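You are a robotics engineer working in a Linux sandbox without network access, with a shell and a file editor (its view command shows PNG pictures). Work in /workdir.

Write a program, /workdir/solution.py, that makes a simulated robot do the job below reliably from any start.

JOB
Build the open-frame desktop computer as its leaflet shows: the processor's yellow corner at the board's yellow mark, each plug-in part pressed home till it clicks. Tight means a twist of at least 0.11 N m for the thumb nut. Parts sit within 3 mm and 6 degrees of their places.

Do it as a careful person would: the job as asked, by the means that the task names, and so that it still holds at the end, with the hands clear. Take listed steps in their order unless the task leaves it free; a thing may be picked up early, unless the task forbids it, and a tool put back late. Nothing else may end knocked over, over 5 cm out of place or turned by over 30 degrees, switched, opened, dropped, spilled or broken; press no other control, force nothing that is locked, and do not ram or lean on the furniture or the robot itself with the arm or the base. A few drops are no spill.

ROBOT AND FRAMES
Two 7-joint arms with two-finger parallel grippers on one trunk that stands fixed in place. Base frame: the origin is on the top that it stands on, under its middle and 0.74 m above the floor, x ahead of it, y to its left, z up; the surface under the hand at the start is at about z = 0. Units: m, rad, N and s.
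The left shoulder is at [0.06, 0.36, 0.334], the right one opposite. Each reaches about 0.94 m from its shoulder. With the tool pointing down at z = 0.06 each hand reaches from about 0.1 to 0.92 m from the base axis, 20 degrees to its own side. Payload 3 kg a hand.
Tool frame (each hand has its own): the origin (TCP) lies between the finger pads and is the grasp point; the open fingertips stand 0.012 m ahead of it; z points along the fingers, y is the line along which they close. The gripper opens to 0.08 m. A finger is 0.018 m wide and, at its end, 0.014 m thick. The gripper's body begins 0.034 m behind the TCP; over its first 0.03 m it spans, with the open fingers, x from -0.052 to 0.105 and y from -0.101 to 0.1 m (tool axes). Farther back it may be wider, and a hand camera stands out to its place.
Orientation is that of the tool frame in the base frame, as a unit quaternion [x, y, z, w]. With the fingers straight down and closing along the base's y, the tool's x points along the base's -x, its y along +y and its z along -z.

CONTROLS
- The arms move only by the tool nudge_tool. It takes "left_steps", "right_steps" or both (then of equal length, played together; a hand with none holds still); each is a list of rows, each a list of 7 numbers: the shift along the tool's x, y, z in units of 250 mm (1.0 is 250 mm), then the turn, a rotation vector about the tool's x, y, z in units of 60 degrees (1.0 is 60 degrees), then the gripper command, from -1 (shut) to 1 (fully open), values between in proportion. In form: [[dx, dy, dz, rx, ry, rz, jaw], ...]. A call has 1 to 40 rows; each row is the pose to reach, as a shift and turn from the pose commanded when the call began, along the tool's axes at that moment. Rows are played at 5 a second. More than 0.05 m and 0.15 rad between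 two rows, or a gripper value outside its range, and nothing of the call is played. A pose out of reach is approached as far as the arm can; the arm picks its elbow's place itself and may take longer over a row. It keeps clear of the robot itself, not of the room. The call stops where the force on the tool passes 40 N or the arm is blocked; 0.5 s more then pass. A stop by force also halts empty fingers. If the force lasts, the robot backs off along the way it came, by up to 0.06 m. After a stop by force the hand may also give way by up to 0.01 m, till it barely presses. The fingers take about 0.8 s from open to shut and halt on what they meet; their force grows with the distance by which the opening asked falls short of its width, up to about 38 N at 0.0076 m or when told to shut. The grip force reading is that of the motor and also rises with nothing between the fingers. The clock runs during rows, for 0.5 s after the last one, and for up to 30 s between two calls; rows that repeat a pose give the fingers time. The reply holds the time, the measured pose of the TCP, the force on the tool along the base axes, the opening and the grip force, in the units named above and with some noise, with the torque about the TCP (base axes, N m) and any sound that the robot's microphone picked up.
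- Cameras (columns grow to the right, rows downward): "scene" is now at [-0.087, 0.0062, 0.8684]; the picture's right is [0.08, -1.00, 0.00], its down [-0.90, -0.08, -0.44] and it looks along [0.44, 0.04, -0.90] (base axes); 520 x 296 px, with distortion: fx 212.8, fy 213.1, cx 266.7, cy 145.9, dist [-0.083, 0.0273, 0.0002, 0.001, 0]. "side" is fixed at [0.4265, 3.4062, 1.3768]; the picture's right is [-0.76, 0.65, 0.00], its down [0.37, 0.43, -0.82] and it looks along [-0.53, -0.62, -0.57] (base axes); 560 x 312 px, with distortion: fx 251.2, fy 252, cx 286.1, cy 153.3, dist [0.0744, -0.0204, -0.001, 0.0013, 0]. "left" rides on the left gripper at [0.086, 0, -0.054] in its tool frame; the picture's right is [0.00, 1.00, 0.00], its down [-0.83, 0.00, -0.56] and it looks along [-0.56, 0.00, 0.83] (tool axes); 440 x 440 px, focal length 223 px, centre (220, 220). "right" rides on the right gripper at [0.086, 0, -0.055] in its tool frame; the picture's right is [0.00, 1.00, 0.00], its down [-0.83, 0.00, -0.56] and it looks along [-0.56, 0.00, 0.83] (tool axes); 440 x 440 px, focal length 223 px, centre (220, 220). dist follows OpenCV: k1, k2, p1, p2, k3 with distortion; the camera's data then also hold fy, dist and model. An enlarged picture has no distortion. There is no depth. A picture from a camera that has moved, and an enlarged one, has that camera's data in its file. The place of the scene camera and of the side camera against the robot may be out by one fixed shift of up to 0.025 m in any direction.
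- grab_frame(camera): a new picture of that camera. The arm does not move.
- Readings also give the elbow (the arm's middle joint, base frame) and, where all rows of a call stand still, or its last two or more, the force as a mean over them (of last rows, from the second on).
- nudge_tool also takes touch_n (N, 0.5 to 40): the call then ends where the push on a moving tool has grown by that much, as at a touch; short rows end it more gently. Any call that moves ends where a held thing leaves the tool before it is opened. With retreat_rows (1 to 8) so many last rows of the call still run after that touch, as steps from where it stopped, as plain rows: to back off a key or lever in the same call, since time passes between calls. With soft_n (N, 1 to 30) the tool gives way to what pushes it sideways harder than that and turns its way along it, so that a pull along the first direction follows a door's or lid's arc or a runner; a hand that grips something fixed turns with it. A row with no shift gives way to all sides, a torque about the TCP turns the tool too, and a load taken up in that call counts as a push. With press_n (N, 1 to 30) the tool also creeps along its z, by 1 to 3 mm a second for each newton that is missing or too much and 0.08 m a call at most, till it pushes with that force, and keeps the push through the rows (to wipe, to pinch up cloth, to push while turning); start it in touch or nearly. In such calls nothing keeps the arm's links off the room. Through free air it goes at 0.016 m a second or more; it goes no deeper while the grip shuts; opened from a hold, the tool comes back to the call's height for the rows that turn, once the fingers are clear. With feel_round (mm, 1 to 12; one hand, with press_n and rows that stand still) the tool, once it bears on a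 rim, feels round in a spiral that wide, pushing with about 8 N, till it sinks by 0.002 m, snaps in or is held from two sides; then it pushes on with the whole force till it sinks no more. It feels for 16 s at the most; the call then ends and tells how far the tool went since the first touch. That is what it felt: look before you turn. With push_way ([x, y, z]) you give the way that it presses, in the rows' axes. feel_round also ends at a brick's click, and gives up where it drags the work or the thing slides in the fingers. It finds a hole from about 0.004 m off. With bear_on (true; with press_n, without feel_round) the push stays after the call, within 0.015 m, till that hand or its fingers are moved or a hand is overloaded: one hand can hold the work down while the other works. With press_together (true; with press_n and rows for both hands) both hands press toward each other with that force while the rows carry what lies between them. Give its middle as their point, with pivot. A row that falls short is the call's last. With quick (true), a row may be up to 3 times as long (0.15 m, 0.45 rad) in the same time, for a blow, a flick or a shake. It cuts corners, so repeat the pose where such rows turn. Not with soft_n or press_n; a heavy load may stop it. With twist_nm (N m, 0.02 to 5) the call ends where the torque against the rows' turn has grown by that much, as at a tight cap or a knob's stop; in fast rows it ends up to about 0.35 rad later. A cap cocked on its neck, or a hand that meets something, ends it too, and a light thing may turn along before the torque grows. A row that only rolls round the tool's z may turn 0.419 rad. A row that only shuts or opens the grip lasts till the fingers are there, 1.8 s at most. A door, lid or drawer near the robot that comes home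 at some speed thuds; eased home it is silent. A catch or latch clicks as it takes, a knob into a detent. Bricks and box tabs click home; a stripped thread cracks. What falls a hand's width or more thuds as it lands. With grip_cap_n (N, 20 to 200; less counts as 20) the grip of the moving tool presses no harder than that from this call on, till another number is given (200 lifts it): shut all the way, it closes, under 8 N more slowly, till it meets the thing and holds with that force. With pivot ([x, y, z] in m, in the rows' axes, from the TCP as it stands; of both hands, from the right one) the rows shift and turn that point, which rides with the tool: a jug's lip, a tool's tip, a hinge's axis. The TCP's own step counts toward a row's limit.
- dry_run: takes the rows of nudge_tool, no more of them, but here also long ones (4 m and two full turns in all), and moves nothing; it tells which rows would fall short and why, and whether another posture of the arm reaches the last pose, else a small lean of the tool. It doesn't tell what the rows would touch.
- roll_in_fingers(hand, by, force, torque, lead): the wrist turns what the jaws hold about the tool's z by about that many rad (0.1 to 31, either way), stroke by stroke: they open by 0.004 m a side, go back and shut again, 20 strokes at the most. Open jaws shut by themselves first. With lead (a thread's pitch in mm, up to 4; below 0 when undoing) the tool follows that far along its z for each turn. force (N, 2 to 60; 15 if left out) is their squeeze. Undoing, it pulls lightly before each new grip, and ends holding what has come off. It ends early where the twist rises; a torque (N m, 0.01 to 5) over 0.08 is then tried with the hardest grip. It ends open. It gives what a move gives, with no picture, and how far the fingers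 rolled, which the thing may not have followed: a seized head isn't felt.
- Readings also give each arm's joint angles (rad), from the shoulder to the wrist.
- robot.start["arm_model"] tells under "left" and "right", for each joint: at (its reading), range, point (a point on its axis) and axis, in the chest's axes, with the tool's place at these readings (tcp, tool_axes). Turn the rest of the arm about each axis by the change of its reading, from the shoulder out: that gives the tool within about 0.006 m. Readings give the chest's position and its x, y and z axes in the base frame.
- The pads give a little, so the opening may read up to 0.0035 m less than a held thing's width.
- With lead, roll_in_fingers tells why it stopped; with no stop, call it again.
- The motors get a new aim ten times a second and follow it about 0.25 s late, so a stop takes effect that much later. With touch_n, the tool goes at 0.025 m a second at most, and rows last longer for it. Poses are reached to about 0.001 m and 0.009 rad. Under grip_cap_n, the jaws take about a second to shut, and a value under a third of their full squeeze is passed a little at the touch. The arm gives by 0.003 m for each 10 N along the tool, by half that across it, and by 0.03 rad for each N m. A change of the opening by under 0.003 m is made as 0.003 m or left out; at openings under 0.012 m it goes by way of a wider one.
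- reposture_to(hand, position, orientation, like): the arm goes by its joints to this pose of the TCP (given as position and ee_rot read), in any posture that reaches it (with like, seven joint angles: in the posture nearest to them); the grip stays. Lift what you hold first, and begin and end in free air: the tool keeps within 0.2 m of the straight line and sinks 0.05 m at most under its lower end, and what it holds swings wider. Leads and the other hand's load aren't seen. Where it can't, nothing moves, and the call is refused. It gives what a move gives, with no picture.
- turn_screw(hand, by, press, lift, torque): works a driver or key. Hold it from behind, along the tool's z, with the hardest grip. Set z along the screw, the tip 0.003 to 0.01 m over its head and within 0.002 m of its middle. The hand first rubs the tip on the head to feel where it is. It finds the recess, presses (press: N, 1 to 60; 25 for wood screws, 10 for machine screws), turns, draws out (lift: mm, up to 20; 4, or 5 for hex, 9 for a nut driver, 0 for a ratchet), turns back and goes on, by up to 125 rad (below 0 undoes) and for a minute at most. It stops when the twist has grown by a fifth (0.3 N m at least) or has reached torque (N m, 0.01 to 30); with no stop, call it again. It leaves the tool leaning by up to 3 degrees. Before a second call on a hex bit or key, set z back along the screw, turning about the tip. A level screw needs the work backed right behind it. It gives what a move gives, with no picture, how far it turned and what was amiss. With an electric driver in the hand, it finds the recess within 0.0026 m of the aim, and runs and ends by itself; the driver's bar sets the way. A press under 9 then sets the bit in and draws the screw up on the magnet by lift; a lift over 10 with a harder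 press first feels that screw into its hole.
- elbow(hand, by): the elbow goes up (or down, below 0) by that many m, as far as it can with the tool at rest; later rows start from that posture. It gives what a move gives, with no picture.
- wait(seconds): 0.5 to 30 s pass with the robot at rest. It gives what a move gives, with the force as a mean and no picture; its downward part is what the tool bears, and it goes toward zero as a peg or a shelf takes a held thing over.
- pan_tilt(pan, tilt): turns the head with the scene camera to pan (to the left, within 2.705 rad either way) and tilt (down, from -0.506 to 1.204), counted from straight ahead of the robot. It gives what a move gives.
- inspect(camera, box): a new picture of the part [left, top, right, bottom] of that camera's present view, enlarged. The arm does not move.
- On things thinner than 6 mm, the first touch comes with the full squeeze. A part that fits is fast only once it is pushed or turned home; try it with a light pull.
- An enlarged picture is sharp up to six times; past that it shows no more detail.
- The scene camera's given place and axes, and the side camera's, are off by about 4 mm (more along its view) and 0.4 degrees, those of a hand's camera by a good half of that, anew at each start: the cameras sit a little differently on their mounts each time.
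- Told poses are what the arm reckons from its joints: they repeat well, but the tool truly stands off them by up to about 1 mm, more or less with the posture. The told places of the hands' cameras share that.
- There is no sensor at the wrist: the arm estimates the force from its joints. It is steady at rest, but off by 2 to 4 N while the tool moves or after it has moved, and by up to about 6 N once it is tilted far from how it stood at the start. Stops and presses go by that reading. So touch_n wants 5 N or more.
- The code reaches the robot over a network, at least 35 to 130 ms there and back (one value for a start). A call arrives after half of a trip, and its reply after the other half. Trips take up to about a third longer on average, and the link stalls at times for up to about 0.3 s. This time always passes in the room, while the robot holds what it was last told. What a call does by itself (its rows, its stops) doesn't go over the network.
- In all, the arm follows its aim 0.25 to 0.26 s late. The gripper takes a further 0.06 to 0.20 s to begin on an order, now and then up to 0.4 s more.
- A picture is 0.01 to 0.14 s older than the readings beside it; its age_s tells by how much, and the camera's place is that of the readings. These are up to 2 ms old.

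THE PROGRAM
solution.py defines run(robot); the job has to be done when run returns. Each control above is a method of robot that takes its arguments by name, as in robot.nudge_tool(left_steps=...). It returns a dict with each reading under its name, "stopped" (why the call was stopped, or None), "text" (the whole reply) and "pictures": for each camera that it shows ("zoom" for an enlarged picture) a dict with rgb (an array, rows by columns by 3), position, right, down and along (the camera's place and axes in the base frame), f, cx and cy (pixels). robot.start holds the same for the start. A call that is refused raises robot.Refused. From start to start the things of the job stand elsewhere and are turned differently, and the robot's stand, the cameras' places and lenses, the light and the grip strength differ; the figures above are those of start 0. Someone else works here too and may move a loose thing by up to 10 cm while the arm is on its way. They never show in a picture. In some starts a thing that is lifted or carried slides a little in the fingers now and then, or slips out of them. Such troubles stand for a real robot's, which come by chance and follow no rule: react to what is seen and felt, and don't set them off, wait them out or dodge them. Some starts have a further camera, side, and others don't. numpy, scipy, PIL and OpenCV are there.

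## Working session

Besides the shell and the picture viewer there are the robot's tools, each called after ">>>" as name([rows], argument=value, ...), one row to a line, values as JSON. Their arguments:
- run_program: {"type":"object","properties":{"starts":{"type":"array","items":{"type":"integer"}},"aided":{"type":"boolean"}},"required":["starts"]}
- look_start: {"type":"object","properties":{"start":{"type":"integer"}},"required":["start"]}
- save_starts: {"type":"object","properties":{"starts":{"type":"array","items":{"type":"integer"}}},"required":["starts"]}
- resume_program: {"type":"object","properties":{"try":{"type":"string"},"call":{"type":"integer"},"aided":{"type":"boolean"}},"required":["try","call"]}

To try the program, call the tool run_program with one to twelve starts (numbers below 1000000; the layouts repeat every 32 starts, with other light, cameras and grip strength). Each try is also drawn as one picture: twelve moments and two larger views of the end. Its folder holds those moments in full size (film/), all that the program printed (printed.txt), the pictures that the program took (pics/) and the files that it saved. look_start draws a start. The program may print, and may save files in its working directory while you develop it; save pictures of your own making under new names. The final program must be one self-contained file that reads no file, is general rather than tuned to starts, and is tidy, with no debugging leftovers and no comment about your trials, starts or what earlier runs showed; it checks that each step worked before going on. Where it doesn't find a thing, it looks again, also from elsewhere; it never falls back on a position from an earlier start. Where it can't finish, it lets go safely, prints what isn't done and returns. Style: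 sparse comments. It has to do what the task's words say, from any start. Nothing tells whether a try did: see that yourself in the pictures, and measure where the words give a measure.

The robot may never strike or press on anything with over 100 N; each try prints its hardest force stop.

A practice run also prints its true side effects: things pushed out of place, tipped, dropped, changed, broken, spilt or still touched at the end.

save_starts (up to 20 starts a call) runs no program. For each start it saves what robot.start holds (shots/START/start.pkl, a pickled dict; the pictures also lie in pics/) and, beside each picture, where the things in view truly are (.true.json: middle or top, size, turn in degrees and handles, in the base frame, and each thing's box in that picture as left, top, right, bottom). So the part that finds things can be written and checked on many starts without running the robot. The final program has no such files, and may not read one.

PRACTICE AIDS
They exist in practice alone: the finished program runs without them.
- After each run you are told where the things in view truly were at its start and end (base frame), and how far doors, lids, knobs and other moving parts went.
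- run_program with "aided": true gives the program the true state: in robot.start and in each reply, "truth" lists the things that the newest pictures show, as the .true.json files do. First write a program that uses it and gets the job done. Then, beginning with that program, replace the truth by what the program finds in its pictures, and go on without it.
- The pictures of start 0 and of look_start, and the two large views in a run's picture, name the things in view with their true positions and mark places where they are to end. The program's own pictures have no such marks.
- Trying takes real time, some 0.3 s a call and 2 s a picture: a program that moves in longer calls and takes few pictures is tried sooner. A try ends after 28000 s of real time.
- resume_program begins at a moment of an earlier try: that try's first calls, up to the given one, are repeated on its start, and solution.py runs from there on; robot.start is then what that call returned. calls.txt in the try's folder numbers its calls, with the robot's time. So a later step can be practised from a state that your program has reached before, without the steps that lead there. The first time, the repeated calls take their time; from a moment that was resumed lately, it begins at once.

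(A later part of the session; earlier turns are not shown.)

View /workdir/v/b.png

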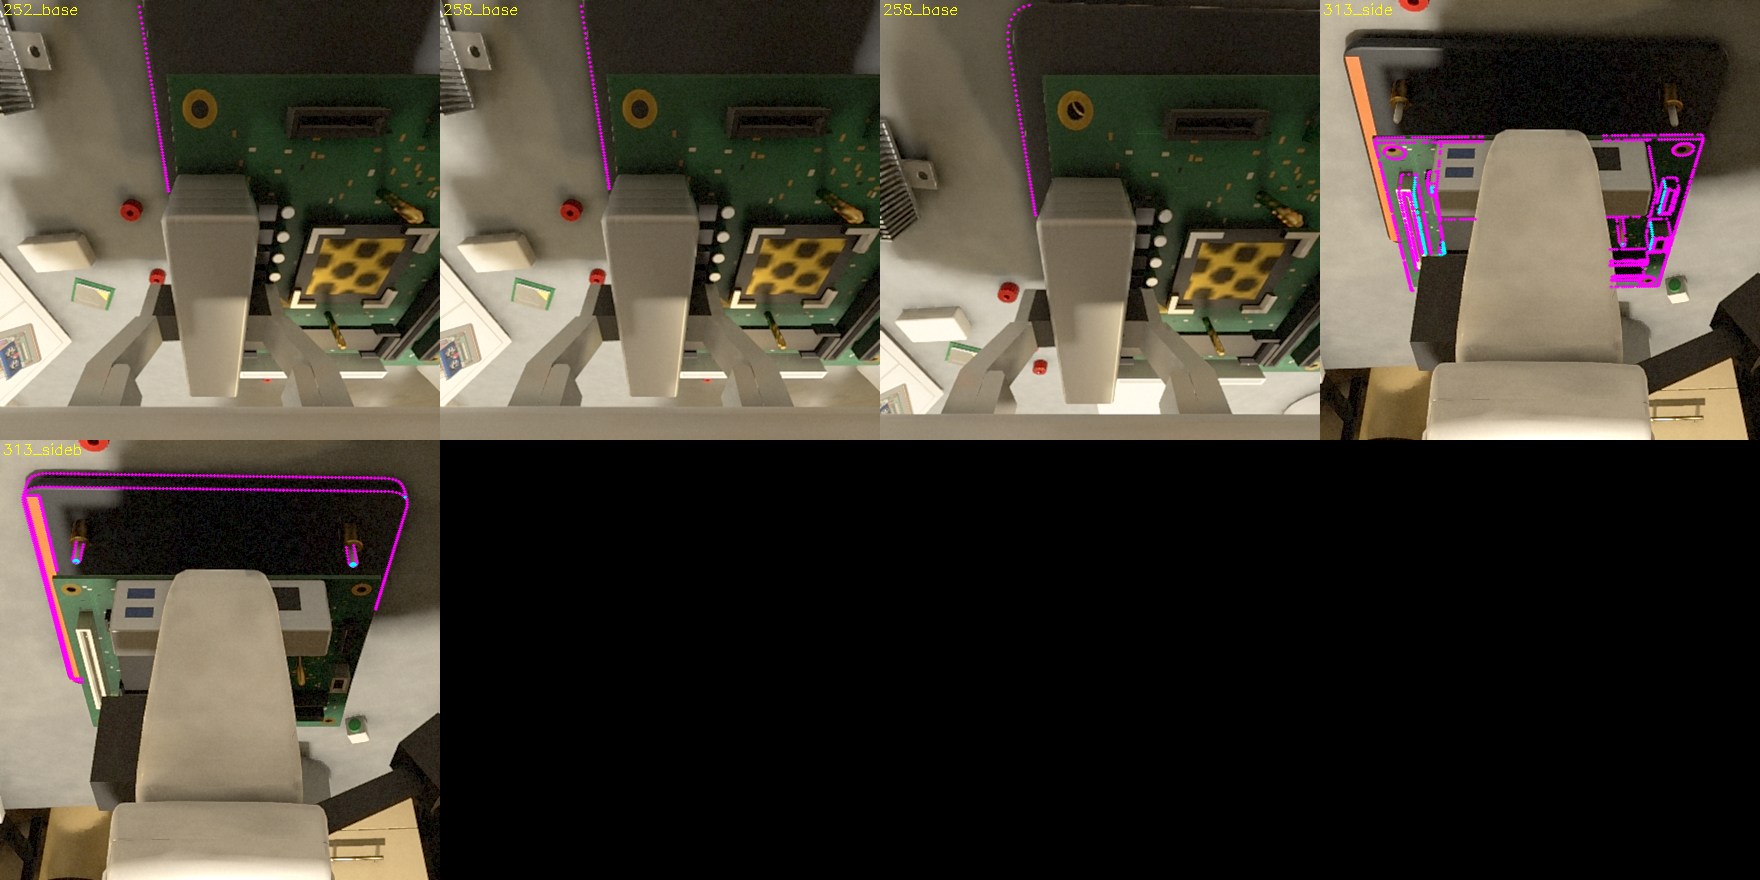

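View /workdir/v/a.png

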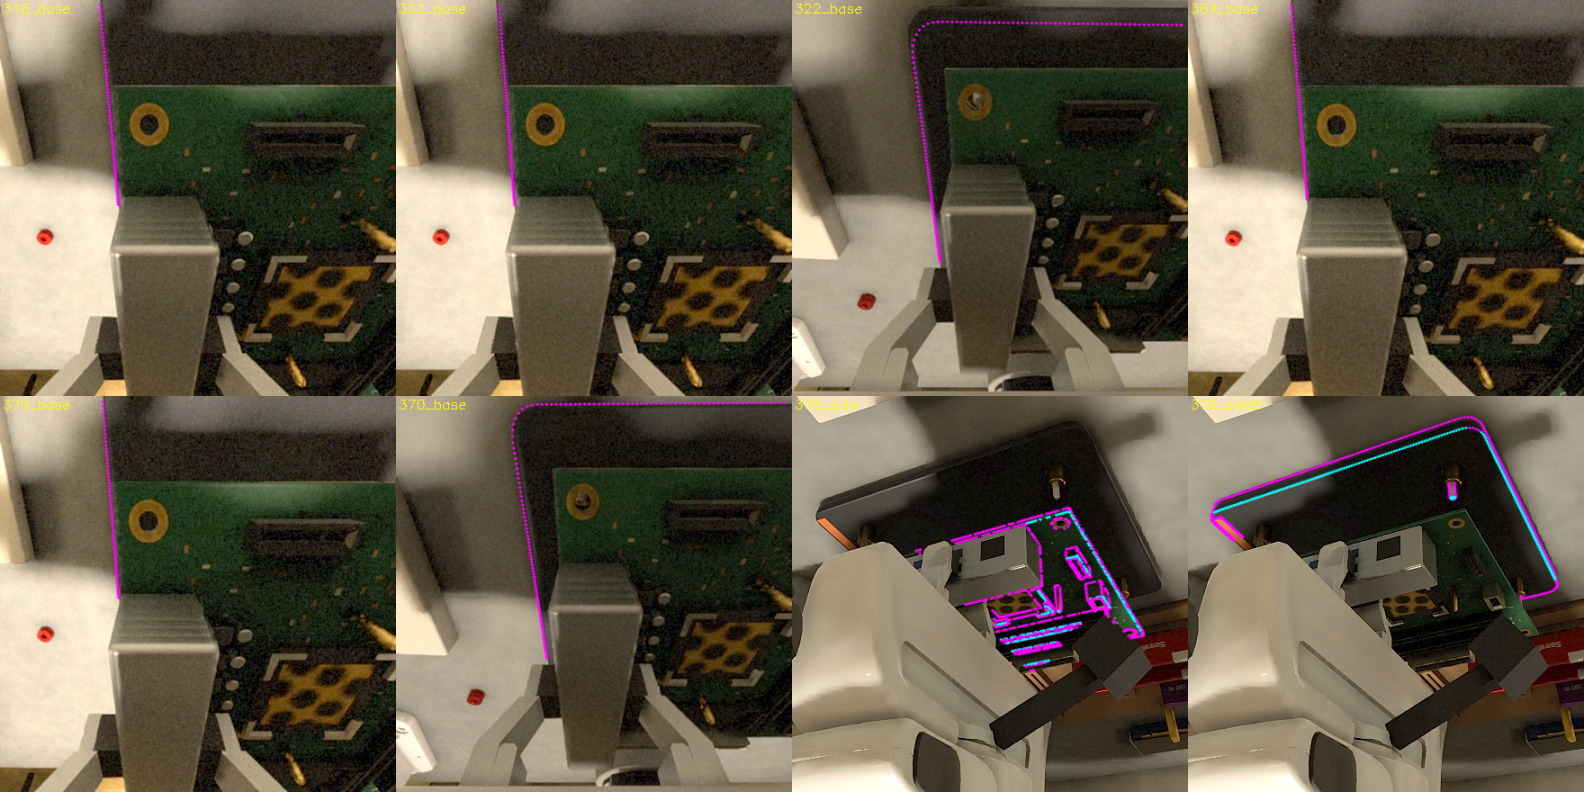

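```bash
cd /workdir; mkdir -p bak/dev_c18a; cp dev/*.py bak/dev_c18a/; cat dev/p4_hand.py | sed -n 1,277p
```

```text
# ---------------------------------------------------------------- one arm with its hand and camera

# Stretches of a pad's outline: both ends and the way out of the pad.
PAD_EDGES = np.array([((8.8, 2.5, 9.3), (8.8, 8, 9.3), (0, 0, 1)), ((8.8, 9.5, 7.5), (8.8, 9.5, -3), (0, 1, 0)),
                      ((-8, 2.5, -6.2), (-8, 7, -6.2), (0, 0, -1)), ((-0.6, 8.1, -6.2), (-6.6, 8.1, -6.2), (0, 1, 0))])


@functools.lru_cache(None)
def hand_shape(opening):
    camera, stalk = [(93, -49), (71, -62), (85, -85), (108, -70)], [(20, -88), (25, -102), (75, -66), (82, -80)]
    solids = [box(-21, 21, -101, 101, -125, -34, 'finger'), box(-52, -20, -17, 17, -82, -45, 'finger')]
    solids += [Solid([(x, y, z) for x, z in side for y in (-16, 16)], 'finger') for side in (camera, stalk)]
    outline = [(9, 0, 12), (9, 14, 12), (9, 0, -5), (10.5, 25, -22), (10.5, 25, -34), (10.5, 11, -34)]
    solids += [Solid([(a * x, side * (opening / 2 + y), z) for x, y, z in outline for a in (-1, 1)], 'finger')
               for side in (-1, 1)]
    return Shape(solids, step=4)


@functools.lru_cache(None)
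def finger_shape(opening):
    return Shape(hand_shape(opening).solids[-2:], step=4)


def clearance(shape, T, things):
    """How far the shape at pose T keeps off these (shape, pose) pairs, counted up to 6 mm."""
    least, back = 6.0, inv(T)
    middles = apply(back, [S[:3, :3] @ other.middle + S[:3, 3] for other, S in things])
    for apart, (other, S) in zip(shape.distance(middles), things):
        if apart < other.radius + least:
            corners = apply(inv(S) @ T, shape.points)
            low, high = corners.min(0) - least, corners.max(0) + least
            if (low < other.middle + other.half).all() and (high > other.middle - other.half).all():
                edges = apply(back @ S, other.edges[:, other.edges[2] > low[2]].T)
                least = min(least, other.distance(corners).min(), shape.distance(edges).min(initial=least))
    return least


def camera_pose(picture):
    T = pose(*(1000 * np.array(picture['position'])))
    T[:3, :3] = Rotation.from_matrix(np.c_[picture['right'], picture['down'], picture['along']]).as_matrix()
    return T


def pad_shift(view, tool, opening):
    """How far the dark finger pads seem to stand off their place, in the tool's axes, and how well they showed."""
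    ends = np.array([(edge + np.outer((1, 1, 0), (0, opening / 2, 0))) * (1, side, 1)
                     for edge in PAD_EDGES for side in (-1, 1)])
    a, b, out = (view.project(apply(tool, P)) for P in (ends[:, 0], ends[:, 1], ends[:, 0] + ends[:, 2]))
    across = unit(b - a) @ np.array([[0.0, 1.0], [-1.0, 0.0]])
    across = (across * np.sign((across * (out - a)).sum(1, keepdims=True)))[:, None]
    points, best = np.linspace(ends[:, 0], ends[:, 1], 8), np.zeros(3)
    for span, grain, step in (10, 0.8, 3.0), (1.6, 0.2, 1.2), (0.4, 0.05, 1.0):
        shifts = best + grid((span, span, 1.4 * span), grain) @ MOUNT[:3, :3].T
        uv = view.project(apply(tool, points[:, :, None] + shifts))
        inner, outer = (view.sample(uv + k * step * across, 0.7 * step)[..., 0] for k in (-1, 1))
        rise = (np.exp(outer) - np.exp(inner)).mean(0)
        if step > 2:
            scores = (np.clip(outer - inner, -0.4, 0.6) - 0.3 * inner).mean((0, 1))
        else:
            scores = (rise / (np.abs(rise).max(1, keepdims=True) + 2)).mean(0)
        best = shifts[scores.argmax()]
    return best, scores.max()


def hand_looking(eye, target, yaw=0.0):
    along = unit(np.subtract(target, eye))
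    right = unit(np.cross(pose(rz=yaw)[:3, 0], along))
    T = pose(*eye)
    T[:3, :3] = np.c_[right, np.cross(along, right), along]
    return T @ inv(MOUNT)


class Arm:
    """`T` is the tool's measured pose, `aim` its commanded one, `camera` the camera's true pose on the tool."""

    def __init__(self, robot, side, bench):
        self.robot, self.side, self.bench = robot, side, bench
        self.chain = Chain(robot.start['arm_model'][side], pose(*(1000 * np.array(robot.start['chest position']))))
        self.home = hand_down(260, self.chain.points[0, 1], 480)
        self.jaw, self.other, self.attitude = 80.0, None, self.home
        self.read(robot.start)
        self.aim = self.T
        self.camera = inv(self.T) @ camera_pose(robot.start['pictures'][side])

    def read(self, reply):
        def value(name):
            return np.array(reply[f'{self.side}_{name}'], float)
        self.T = pose(*(1000 * value('position')))
        self.T[:3, :3] = Rotation.from_quat(value('ee_rot')).as_matrix()
        self.q, self.width = value('joint angles'), 1000 * float(value('grip_width'))
        self.force, self.moment, self.squeeze = value('contact_force'), value('moment'), float(value('finger_force'))
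        self.stopped, self.text = reply['stopped'], reply['text']
        heard = ' '.join(line for line in self.text.split('\n') if line.startswith('heard'))
        self.bench.clicks += heard.count('snap') - heard.count('pop')

    @property
    def balked(self):
        """The last move fell short, and not for a light touch."""
        return any(words in self.text for words in ('out of reach', 'was blocked', 'passed its limit'))

    @property
    def held(self):
        return next((thing for thing in self.bench.things if thing.on is self), None)

    def play(self, rows, **options):
        """Runs through rows of (pose, opening); tells whether it got to the end."""
        steps = [[*(untwist(inv(self.aim) @ T) / np.repeat([250, 60], 3)).tolist(), float(jaw) / 40 - 1]
                 for T, jaw in rows]
        self.read(self.robot.nudge_tool(**{self.side + '_steps': steps}, **options))
        poses, self.jaw = [self.aim] + [T for T, _ in rows], rows[-1][1]
        arrived = not self.stopped and 'out of reach' not in self.text
        if "row's line" in self.text:
            line = [a @ twist(k * untwist(inv(a) @ b)) for a, b in zip(poses, poses[1:]) for k in np.linspace(0, 1, 30)]
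            self.aim = min(line, key=lambda T: norm((T - self.T) * (60, 60, 60, 1)))
        else:
            self.aim = poses[-1] if arrived and 'press_n' not in options else self.T
        self.check_hold()
        return arrived

    def check_hold(self, least=0.7):
        """The fingers let go of whatever else they have shut on, once the part has left them."""
        if self.held and self.jaw == 0 and (self.width < least or 'left the tool' in self.text):
            if self.width > 0.7:
                self.open_to(loosened(self.width))
            raise Lost

    def rows(self, a, b, step=25.0):
        d = untwist(inv(a) @ b)
        n = int(max(norm(d[:3]) / step, norm(d[3:]) / 6)) + 1
        return [(a @ twist(d * (k + 1) / n), self.jaw) for k in range(n)]

    def move(self, *goals, step=25.0, **options):
        rows = [row for a, b in zip((self.aim, *goals), goals) for row in self.rows(a, b, step)]
        return all(self.play(rows[i:i + 40], **options) for i in range(0, len(rows), 40))

    def open_to(self, opening):
        self.play([(self.aim, min(opening, 80.0))])

    @property
    def grip(self):
        return Grip(inv(self.held.local), self.width + 1)

    @property
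    def load(self):
        return self.held.part.balls(self.held.local) if self.held else ()

    def space(self, other=None, hands=True):
        """With the other arm at the joint angles `other`; its hand counts only with `hands`."""
        P, r = self.other.chain.balls(self.other.q if other is None else other, self.other.load)
        count = None if hands else len(self.chain.radii) - len(HAND_BALLS) - 1
        return Space(self.chain, self.bench.room, self.bench.boxes(), np.c_[P[0], r][:count], self.load)

    def posture(self, T, space, in_transit=True, thorough=True):
        """The least awkward joint angles for T, with their cost."""
        best = np.inf, None
        for spare in (0, 60, 300) if thorough else (0,):
            Q = self.chain.postures(T, self.q, spare)
            if len(Q):
                free = space.clearance(Q, in_transit)
                cramped = np.maximum(0, 30 - free) / 15 + np.maximum(0, 15 - free) / 1.5
                cost = self.chain.strain(Q) + cramped + 0.1 * np.abs(Q - self.q).max(1)
                cost[free < 0] = np.inf
                best = min(best, (cost.min(), Q[cost.argmin()]), key=lambda pair: pair[0])
            if best[0] < 3:
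                break
        return best

    def go(self, T, q=None):
        """A planned move through free air."""
        space = self.space()
        q = self.posture(T, space)[1] if q is None else q
        if q is None:
            return False
        for attempt in range(3):
            self.rise(40 * attempt)
            path = space.path(self.q, q, attempt)
            if path and self.follow(path, T):
                return True
            if path and self.stopped == 'leant':
                break
        log('go failed', self.side, show(T), path is None)  #dbg
        return False

    def reposture(self, T, q):
        self.read(self.robot.reposture_to(hand=self.side, position=(T[:3, 3] / 1000).tolist(), like=q.tolist(),
                                          orientation=Rotation.from_matrix(T[:3, :3]).as_quat().tolist()))

    def swing(self, q, T=None, splits=3):
        """One move by the joints, in shorter steps if the robot won't take it at once; tells whether it got there."""
        goal, start, self.stopped = self.chain.tools(q)[0] if T is None else T, (self.T, self.q), None
        try:
            self.reposture(goal, q)
        except self.robot.Refused:
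            if splits and np.abs(q - self.q).max() > 0.15 and self.swing((self.q + q) / 2, None, splits - 1):
                return self.swing(q, T, splits - 1)
            needed = self.held or T is not None
            return needed and not self.stopped and near(goal, self.T, 80, 30) and self.move(goal, touch_n=14)
        if self.stopped and 'leant on' in self.text:
            with contextlib.suppress(self.robot.Refused):
                self.reposture(*start)
            self.stopped = 'leant'
        self.aim = self.T if self.stopped else goal
        self.check_hold()
        return not self.stopped

    def follow(self, path, T):
        stops = [q for a, b in zip(path, path[1:])
                 for q in np.linspace(a, b, int(np.abs(b - a)[:6].max() / 1.2) + 2)[1:]]
        return all(self.swing(q) or not self.stopped for q in stops[:-1]) and self.swing(stops[-1], T)

    def lifted(self, T, q, space, least=0.0, way=(0, 0, 1)):
        """The first pose on the way up from T that is clear of all things, with its joint angles."""
        best = -np.inf, T, q
        for height in np.arange(least, least + 141, 10):
            above = shifted(T, *(height * np.array(way)))
            (q,), (solved,) = self.chain.solve(above, [q], rounds=12)
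            free = space.clearance(q)[0] - height / 40
            if solved and free > best[0]:
                best = free, above, q
            if not solved or free + height / 40 > 20:
                break
        return best

    def glide(self, *goals):
        """Short straight moves through free air that keep the arm's posture."""
        for T in goals:
            path = self.chain.line(self.q, T)
            if not (path and self.follow([self.q, *path], T)):
                log('glide failed', self.side, show(T), path is None)  #dbg
                return False
        return True

    def rise(self, least=0.0):
        outward = unit(min(self.aim[:2, 3] - SHOULDERS, key=norm))
        for way in (0, 0, 1), (*(0.7 * outward), 0.7):
            free, above, _ = self.lifted(self.aim, self.q, self.space(), least, way)
            if gap(above, self.aim)[0] > 1:
                self.glide(above)
            if free > 0:
                break

    def park(self):
        places = [shifted(self.home, x, 0, z) for x, z in ((0, 0), (90, 20), (170, -60))]
        if gap(self.T, self.home)[0] > 20 and not any(self.go(T) for T in places):
            raise Trouble(f'the {self.side} arm found no way back')

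    def look(self, zoom=1.0, at=None):
        middle = np.array([220.0, 220.0])
        if at is not None:
            P = apply(inv(self.T @ MOUNT), at)
            middle = np.clip(middle + 223 * P[:2] / max(P[2], 1), 220 / zoom, 440 - 220 / zoom)
        frame = np.clip(np.r_[middle - 220 / zoom, middle + 220 / zoom], 0, 440)
        self.read(self.robot.wait(seconds=0.5))
        self.check_hold()
        picture = self.robot.inspect(camera=self.side, box=frame.tolist())['pictures']['zoom']
        view = View(picture, self.T @ self.camera)
        for arm in self, self.other:
            view.moving[arm] = (finger_shape if arm is self else hand_shape)(round(arm.width)), arm.T
            if arm.held:
                view.moving[arm.held] = arm.held.part.shape, arm.held.T
        return view

    def calibrate(self):
        """Finds where the camera truly sits from a picture of the fingers."""
        self.open_to(50)
        found = []
        for lean in 0, -12, 10, -25:
            if self.go(self.home @ pose(ry=lean)):
                shift, score = pad_shift(self.look(2.1, apply(self.T, (4, 0, 2))), self.T, self.width)
                log('calibration', self.side, shift, score)  #dbg
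                found += [shift] * int(score > 0.6)
                agreed = [other for other in found if norm(other - shift) < 0.6]
                if len(agreed) > 1:
                    self.camera = shifted(self.camera, *-np.mean(agreed, 0))
                    return
        raise Trouble(f'the {self.side} camera does not show the fingers well enough')
```

```bash
cd /workdir; cat dev/p6_grip.py; sed -n 272,294p dev/p7_job.py
```

```text
# ---------------------------------------------------------------- choosing a grip

DOWN = np.array([0, 0, -1.0])
NUT_OPENING = 19.5
PAD_FACE = np.array([(x, 0, z) for x in np.arange(-8.5, 9) for z in np.arange(-9.875, 12, 0.25)])


class Seat:
    """Where a part belongs on its `base`. It meets the base `mouth` above there; it may be let go `stands` above."""

    def __init__(self, part, base, place, mouth, stands=0.0):
        self.part, self.base, self.local, self.mouth, self.stands = part, base, pose(*place), mouth, stands
        self.clicks = part not in (SPACER, BOARD, NUT, PROCESSOR, PAD)

    @property
    def T(self):
        return self.base.T @ self.local


class Grip:
    """The tool's pose in the part's frame; the fingertips reach `depth` past the face that they come from."""

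    def __init__(self, T, width, depth=0.0, cost=0.0, rough=False):
        self.T, self.width, self.depth, self.cost, self.rough = T, width, depth, cost, rough


@functools.lru_cache(None)
def grips(part, way, tilts=(0,)):
    """Grips that come along `way`, one of the part's axes; the best come first."""
    way, found = np.array(way), []
    down = np.abs(way).argmax()
    for across, sign, whole in itertools.product({0, 1, 2} - {down}, (1, -1), (False, True)):
        body = part.body.copy()
        if whole:
            body[across] = part.shape.points[:, across].min(), part.shape.points[:, across].max()
        size, middle = body[:, 1] - body[:, 0], body.mean(1)
        repeated = down == 2 and (part.turns != 1 and sign < 0 or part.turns in (0, 4) and across == 0)
        repeated |= whole and (way[2] < 0 or np.abs(body - part.body).max() < 2)
        if size[across] > 68 or repeated or (part is BUTTON and across == 2):
            continue
        T = np.eye(4)
        T[:3, 1], T[:3, 2] = sign * np.eye(3)[across], way
        T[:3, 0] = np.cross(T[:3, 1], T[:3, 2])
        length = size[3 - down - across]
        least = 14 if part is CARD and way[2] < 0 else 0  # held by its rounded edge alone, the card may roll
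        depths = {min(d, size[down] - 0.3) for d in (3.3, 4.5, 5.5, 6.5, 8, 11, 14, 18, 22) if d >= least}
        offsets = np.linspace(-1, 1, 11) * max(length / 2 - 9, length / 2 + 4 if length < 45 else 0)
        if part.turns == 0 and across != 2:
            depths, offsets = (depths, [0]) if down == 2 else ([size[down] - 0.3], offsets)
        pads = [grid((8, 0, 9), 1) + (0, side * (size[across] / 2 - 0.8), 3) for side in (-1, 1)]
        for depth, offset, tilt in itertools.product(depths, offsets, tilts):
            G = T.copy()
            G[:3, 3] = middle + way * (depth - size[down] / 2) + offset * T[:3, 0]
            G = G @ pose(ry=tilt) @ pose(z=-12)
            overlap, under = min(1, (length / 2 + 9 - abs(offset)) / min(18, length)), apply(G, PAD_FACE)
            area = ((under > body[:, 0]) & (under < body[:, 1])).all(1).mean() * 18 * 22
            cost = (16 * min(18, length) / (area + 1) + 2 * (1 - overlap) + abs(offset) / 20 + abs(tilt) / 12
                    + size[across] / 100)
            if (cost < 16 and clearance(finger_shape(round(size[across]) + 2), G, [(part.shape, pose())]) > 0
                    and (not whole or all(part.shape.distance(apply(G, pad)).min() < 0 for pad in pads))):
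                found.append(Grip(G, size[across], depth, cost + whole))
    return sorted(found, key=lambda grip: grip.cost)


def equals(part, T):
    """The poses that leave the part looking as it does at T."""
    return [T @ pose(rz=turn) for turn in np.arange(0, 360, 360 / (part.turns or 36))]


def room_for(tool, opening, things):
    """How far the hand keeps off the things, the bench and the zone that the robot guards round its arms' feet."""
    hand = hand_shape(round(2 * opening) / 2)
    palm = apply(tool, hand.samples[hand.samples[:, 2] < -33, :3])[:, :2] - SHOULDERS[int(tool[1, 3] < 0)]
    room = min(norm(palm, axis=1).min() - 103, 0.8 + apply(tool, hand.points)[:, 2].min())
    return room if room < 0 else min(room, clearance(hand, tool, things))


def hidden(tool, things):
    """Does anything stand between the hand's camera and its fingertips?"""
    eye = (tool @ MOUNT)[:3, 3]
    sight = apply(tool, (0, 0, 8)) - eye
    return any(shape.cast(apply(inv(T), eye), unit(sight)[None] @ T[:3, :3])[0][0] < norm(sight) - 3
               for shape, T in things)


def tightness(room):
    return np.inf if room < 0.3 else 1.5 / (room + 0.3)


def awkward(tool):
    return 0.1 * (1 + tool[0, 0])


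def loosened(width):
    return max(12.0, width + 4)


def screwing(tool, seat):
    return hand_down(*seat.T[:2, 3], seat.T[2, 3] + 16.5, yaw_of(tool) + 180)


def nut_hold(aside, lean):
    """Leans the hand about its fingertips and sets the pads' middle aside from the nut's."""
    return pose(aside, 0, 12, ry=lean) @ pose(z=-12)


class Plan:
    """`arm` takes the thing with `grip`; with a `second` grip it then hands it to the other arm."""

    def __init__(self, cost=np.inf, arm=None, grip=None, opening=None, tool=None, second=None):
        self.cost, self.arm, self.grip, self.opening, self.tool, self.second = cost, arm, grip, opening, tool, second


class Planner:
    """Weighs grips on one thing; `slack` is how much tighter than planned a seat may turn out."""

    def __init__(self, bench, thing, slack=0.0, without=()):
        self.bench, self.thing, self.slack = bench, thing, slack
        self.efforts, self.rooms, self.known_seconds = {}, {}, {}
        self.things = bench.standing(thing, *without) + bench.walls()[:2]

    def effort(self, arm, T):
        key = arm, tuple(np.round(T[:3, 3] / 30)), tuple(np.round(T[:3, :3].ravel() * 3))
        if key not in self.efforts:
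            space = Space(arm.chain, self.bench.room, [], ())
            self.efforts[key] = 0.4 * arm.posture(T, space, False, abs(T[2, 2]) < 0.8)[0]
        return self.efforts[key] + self.refusals(arm, T)

    def refusals(self, arm, T):
        return sum(2 * near(S, T, 15, 181) + 7 * near(S, T, 6, 20) for other, S in self.bench.refused if other is arm)

    def taking(self, tool, grip):
        """The cost of taking the thing with the tool there, and how far to open for it."""
        options = []
        for extra in 16, 10, 6:
            opening = max(12, min(80, grip.width + extra))
            room = room_for(tool, opening, self.things)
            options.append((tightness(room) + 4 / extra, opening))
            if room > 3:
                break
        cost, opening = min(options)
        return cost + (np.isfinite(cost) and hidden(tool, self.things)), opening

    def setting(self, tool, grip, seat):
        """The cost of setting the thing down with the tool there, and how far above its seat to let go."""
        if seat.part is NUT:
            upright = screwing(tool, seat)
            room = room_for(shifted(tool, z=4), 20, self.things)
            cost = tightness(room + self.slack) + 4 * hidden(upright, self.things)
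            return cost + (np.isfinite(cost) and 60 / (np.ptp(self.arc(upright)) + 1)), 0.0
        options = [(np.inf, 0.0)]
        for rise in np.unique(np.linspace(0, seat.stands, 3)):
            above = shifted(tool, z=rise)
            room = min(room_for(above, opening, self.things) for opening in (grip.width, loosened(grip.width)))
            cost = tightness(room if room > 0.3 else min(0.3, room + self.slack))
            options.append((cost + (0.7 + rise / 3 if rise else 0), rise))
            if room > 2:
                break
        return min(options)

    def arc(self, tool, hold=(0, 0)):
        """How far the hand can roll either way round a nut."""
        def free(angle):
            key = round(yaw_of(tool @ pose(rz=angle)) / 2), hold
            if key not in self.rooms:
                self.rooms[key] = room_for(tool @ pose(rz=angle) @ nut_hold(*hold), NUT_OPENING, self.things)
            return self.rooms[key] > 0.5
        return np.array([way * len(list(itertools.takewhile(free, way * np.arange(1, 25)))) for way in (-2, 2)])

    def endings(self, grip, seat):
        return [(*self.setting(T @ grip.T, grip, seat), T @ grip.T) for T in equals(seat.part, seat.T)]

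    def easiest(self, arm, options):
        """Of (cost, extra, tool) options, the best once the arm's effort is counted."""
        best = np.inf, None, None
        for cost, extra, tool in sorted(options, key=lambda option: option[0] + awkward(option[2])):
            if cost + awkward(tool) >= best[0]:
                break
            best = min(best, (cost + awkward(tool) + self.effort(arm, tool), extra, tool), key=lambda option: option[0])
        return best

    def direct(self, seat):
        """One hand takes the thing from above and sets it in."""
        part, best = self.thing.part, Plan()
        for grip in grips(part, tuple(DOWN), (0, -15, 15)) if self.thing.T[2, 2] > 0.7 else ():
            if grip.cost + 0.7 >= best.cost:
                break
            ends = self.endings(grip, seat)
            if grip.cost + min(end[0] for end in ends) + 0.4 >= best.cost:
                continue
            starts = [(*self.taking(T @ grip.T, grip), T @ grip.T) for T in equals(part, self.thing.T)]
            for arm in self.bench.arms:
                start, end = self.easiest(arm, starts), self.easiest(arm, ends)
                if grip.cost + start[0] + end[0] < best.cost:
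                    best = Plan(grip.cost + start[0] + end[0], arm, grip, *start[1:])
        return best

    def seconds(self, seat, arm):
        """The best few grips with which that arm can set the thing in, each with its cost."""
        if arm not in self.known_seconds:
            found = []
            for grip in grips(seat.part, tuple(DOWN)):
                if found and grip.cost > found[0][0] + 1.2:
                    break
                cost = grip.cost + self.easiest(arm, self.endings(grip, seat))[0]
                found = sorted(found + [(cost, grip)], key=lambda pair: pair[0])
            self.known_seconds[arm] = [(cost, grip) for cost, grip in found[:30] if np.isfinite(cost)]
        return self.known_seconds[arm]

    def least(self, seat, *arms):
        """What it costs to set the thing in with the best of these arms, wherever it is taken from."""
        return min([cost for arm in arms for cost, _ in self.seconds(seat, arm)], default=np.inf)

    def relayed(self, seat):
        """One hand takes the thing as it lies and hands it to the other."""
        part, best = self.thing.part, Plan()
        for arm in self.bench.arms:
            seconds = self.seconds(seat, arm.other)
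            for T in equals(part, self.thing.T) if seconds else ():
                way = np.round(DOWN @ T[:3, :3] * 0.62)
                if DOWN @ T[:3, :3] @ way < (0.8 if part.turns else 0.99):
                    continue
                for grip in grips(part, tuple(way), (0, -15, 15, -30, 30)):
                    if grip.cost + seconds[0][0] + 0.8 >= best.cost:
                        break
                    cost, opening = self.taking(T @ grip.T, grip)
                    cost += grip.cost
                    for more, second in seconds:
                        if cost + more >= best.cost:
                            break
                        total = cost + more + tightness(between(grip, second))
                        if total < best.cost and total + self.effort(arm, T @ grip.T) < best.cost:
                            best = Plan(total + self.effort(arm, T @ grip.T), arm, grip, opening, T @ grip.T, second)
        return best

    def pinch(self, v):
        """Judges a pinch of yaw, lean, roll and shift from the thing's middle: (cost, (grip, opening), tool)."""
        thing = self.thing
        tool = hand_down(*thing.middle, *v[:2]) @ pose(rx=v[2]) @ pose(v[3], 0, v[5])
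        P = apply(inv(tool) @ thing.T, thing.part.shape.samples[:, :3])
        P = P[(np.abs(P[:, 0]) < 9) & (P[:, 2] < 12)]
        if len(P) < 4 or P[:, 2].min() < -26 or not 3 < np.ptp(P[:, 1]) < 72:
            return np.inf, None, None
        width, middle = np.ptp(P[:, 1]), (P[:, 1].max() + P[:, 1].min()) / 2
        ends = [P[side * (P[:, 1] - middle) > width / 2 - 0.5] for side in (-1, 1)]
        hold = min(np.minimum(9 - np.abs(end[:, 0]), 12 - end[:, 2]).max() for end in ends)
        aside = np.sign(v[4]) * np.clip(abs(v[4]) - 25, 0, 38 - width / 2)
        tool, opening = tool @ pose(y=middle + aside), np.clip(width + 2 * abs(aside) + 9, 12, 80)
        skew = 1 - np.abs(tool[:3, 1] @ thing.T[:3, :3]).max() if thing.part.turns else 0
        cost = 8 / (hold + 0.01) + 20 * skew + (np.abs(v[1:4]) / (40, 15, 40)).sum() + (abs(middle) + abs(aside)) / 6
        if cost < 25:
            wrist = np.array([apply(tool, (0, 0, -back)) for back in (130, 190, 250, 310)])
            free = np.min([ball_distance(wrist, STAND) - 20] + [box_distance(wrist, *b) for b in self.bench.room]) - 55
            room = min(room_for(tool, jaw, self.things) for jaw in np.linspace(opening, width, 2 + int(abs(aside) / 6)))
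            own = clearance(finger_shape(round(width) + 3), tool @ pose(y=-aside), [(thing.part.shape, thing.T)])
            room = min(room, own) if own < 0.3 else room
            cost += min(tightness(room), 30 - room) + max(0, 10 - free) / 5
        else:
            cost += 60
        return cost, (Grip(inv(thing.T) @ tool, width, 18 - P[:, 2].min(), rough=True), opening), tool

    def rough(self):
        """Any pinch by which the thing can be carried to a roomier place."""
        rng, reach = np.random.default_rng(len(self.bench.refused)), self.thing.part.radius
        low, high = np.array([(-180, -35, -25, -reach - 6, -60, -reach / 2 - 12), (180, 60, 25, reach + 6, 60, 6)])
        seeds = rng.uniform(low, high, (2500, 6))
        seeds[:, 1:3] *= rng.random((2500, 2)) < (0.7, 0.3)
        options = []
        for v in sorted(seeds, key=lambda v: self.pinch(v)[0])[:24]:
            best = self.pinch(v)
            for spread in 0.97 ** np.arange(70):
                step = rng.normal(size=6) * spread * (12, 12, 8, 5, 15, 3) * (rng.random(6) < 0.5)
                trial = self.pinch(v + step)
                v, best = (v + step, trial) if trial[0] < best[0] else (v, best)
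            options += [best] * int(best[0] < 30)
        log('pinches', np.array([option[0] for option in options]))  #dbg
        (cost, extra, tool), arm = min(((self.easiest(arm, options), arm) for arm in self.bench.arms),
                                       key=lambda pair: pair[0][0])
        return Plan() if tool is None else Plan(cost, arm, *extra, tool)


def between(first, second):
    """The room between two hands that hold one part."""
    least = 6.0
    for a, b in (first.width, second.width + 10), (loosened(first.width) + 2, second.width):
        least = min(least, clearance(hand_shape(round(a)), first.T, [(hand_shape(round(b)), second.T)]))
        if least < 0.3:
            break
    return least


        return plan

    def take(self, thing, seat):
        self.at_hand = thing
        for attempt in range(9):
            plan = self.plan(thing, seat, attempt)
            if plan.arm is None:
                break
            arm, grip = plan.arm, plan.grip
            log('plan', thing.part.name, plan.cost, arm.side, 'grip', show(grip.T), 'depth', grip.depth, 'open', plan.opening, show(plan.tool), plan.second and show(plan.second.T))  #dbg
            thing.put(plan.tool @ inv(grip.T), thing.on)
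            if self.grasp(arm, thing, grip, plan.opening):
                arm.move(shifted(arm.aim, z=30), touch_n=25)
                arm.rise()
                if grip.rough:
                    self.moves += 1
                    self.put_down(arm)
                self.regard(arm)
                return arm if plan.second is None else self.hand_over(arm, seat)
        if seat is self.seats[0] and not thing.doubtful:
            self.make_room(thing)
        raise Trouble(f'no grip on the {thing.part.name}')
```

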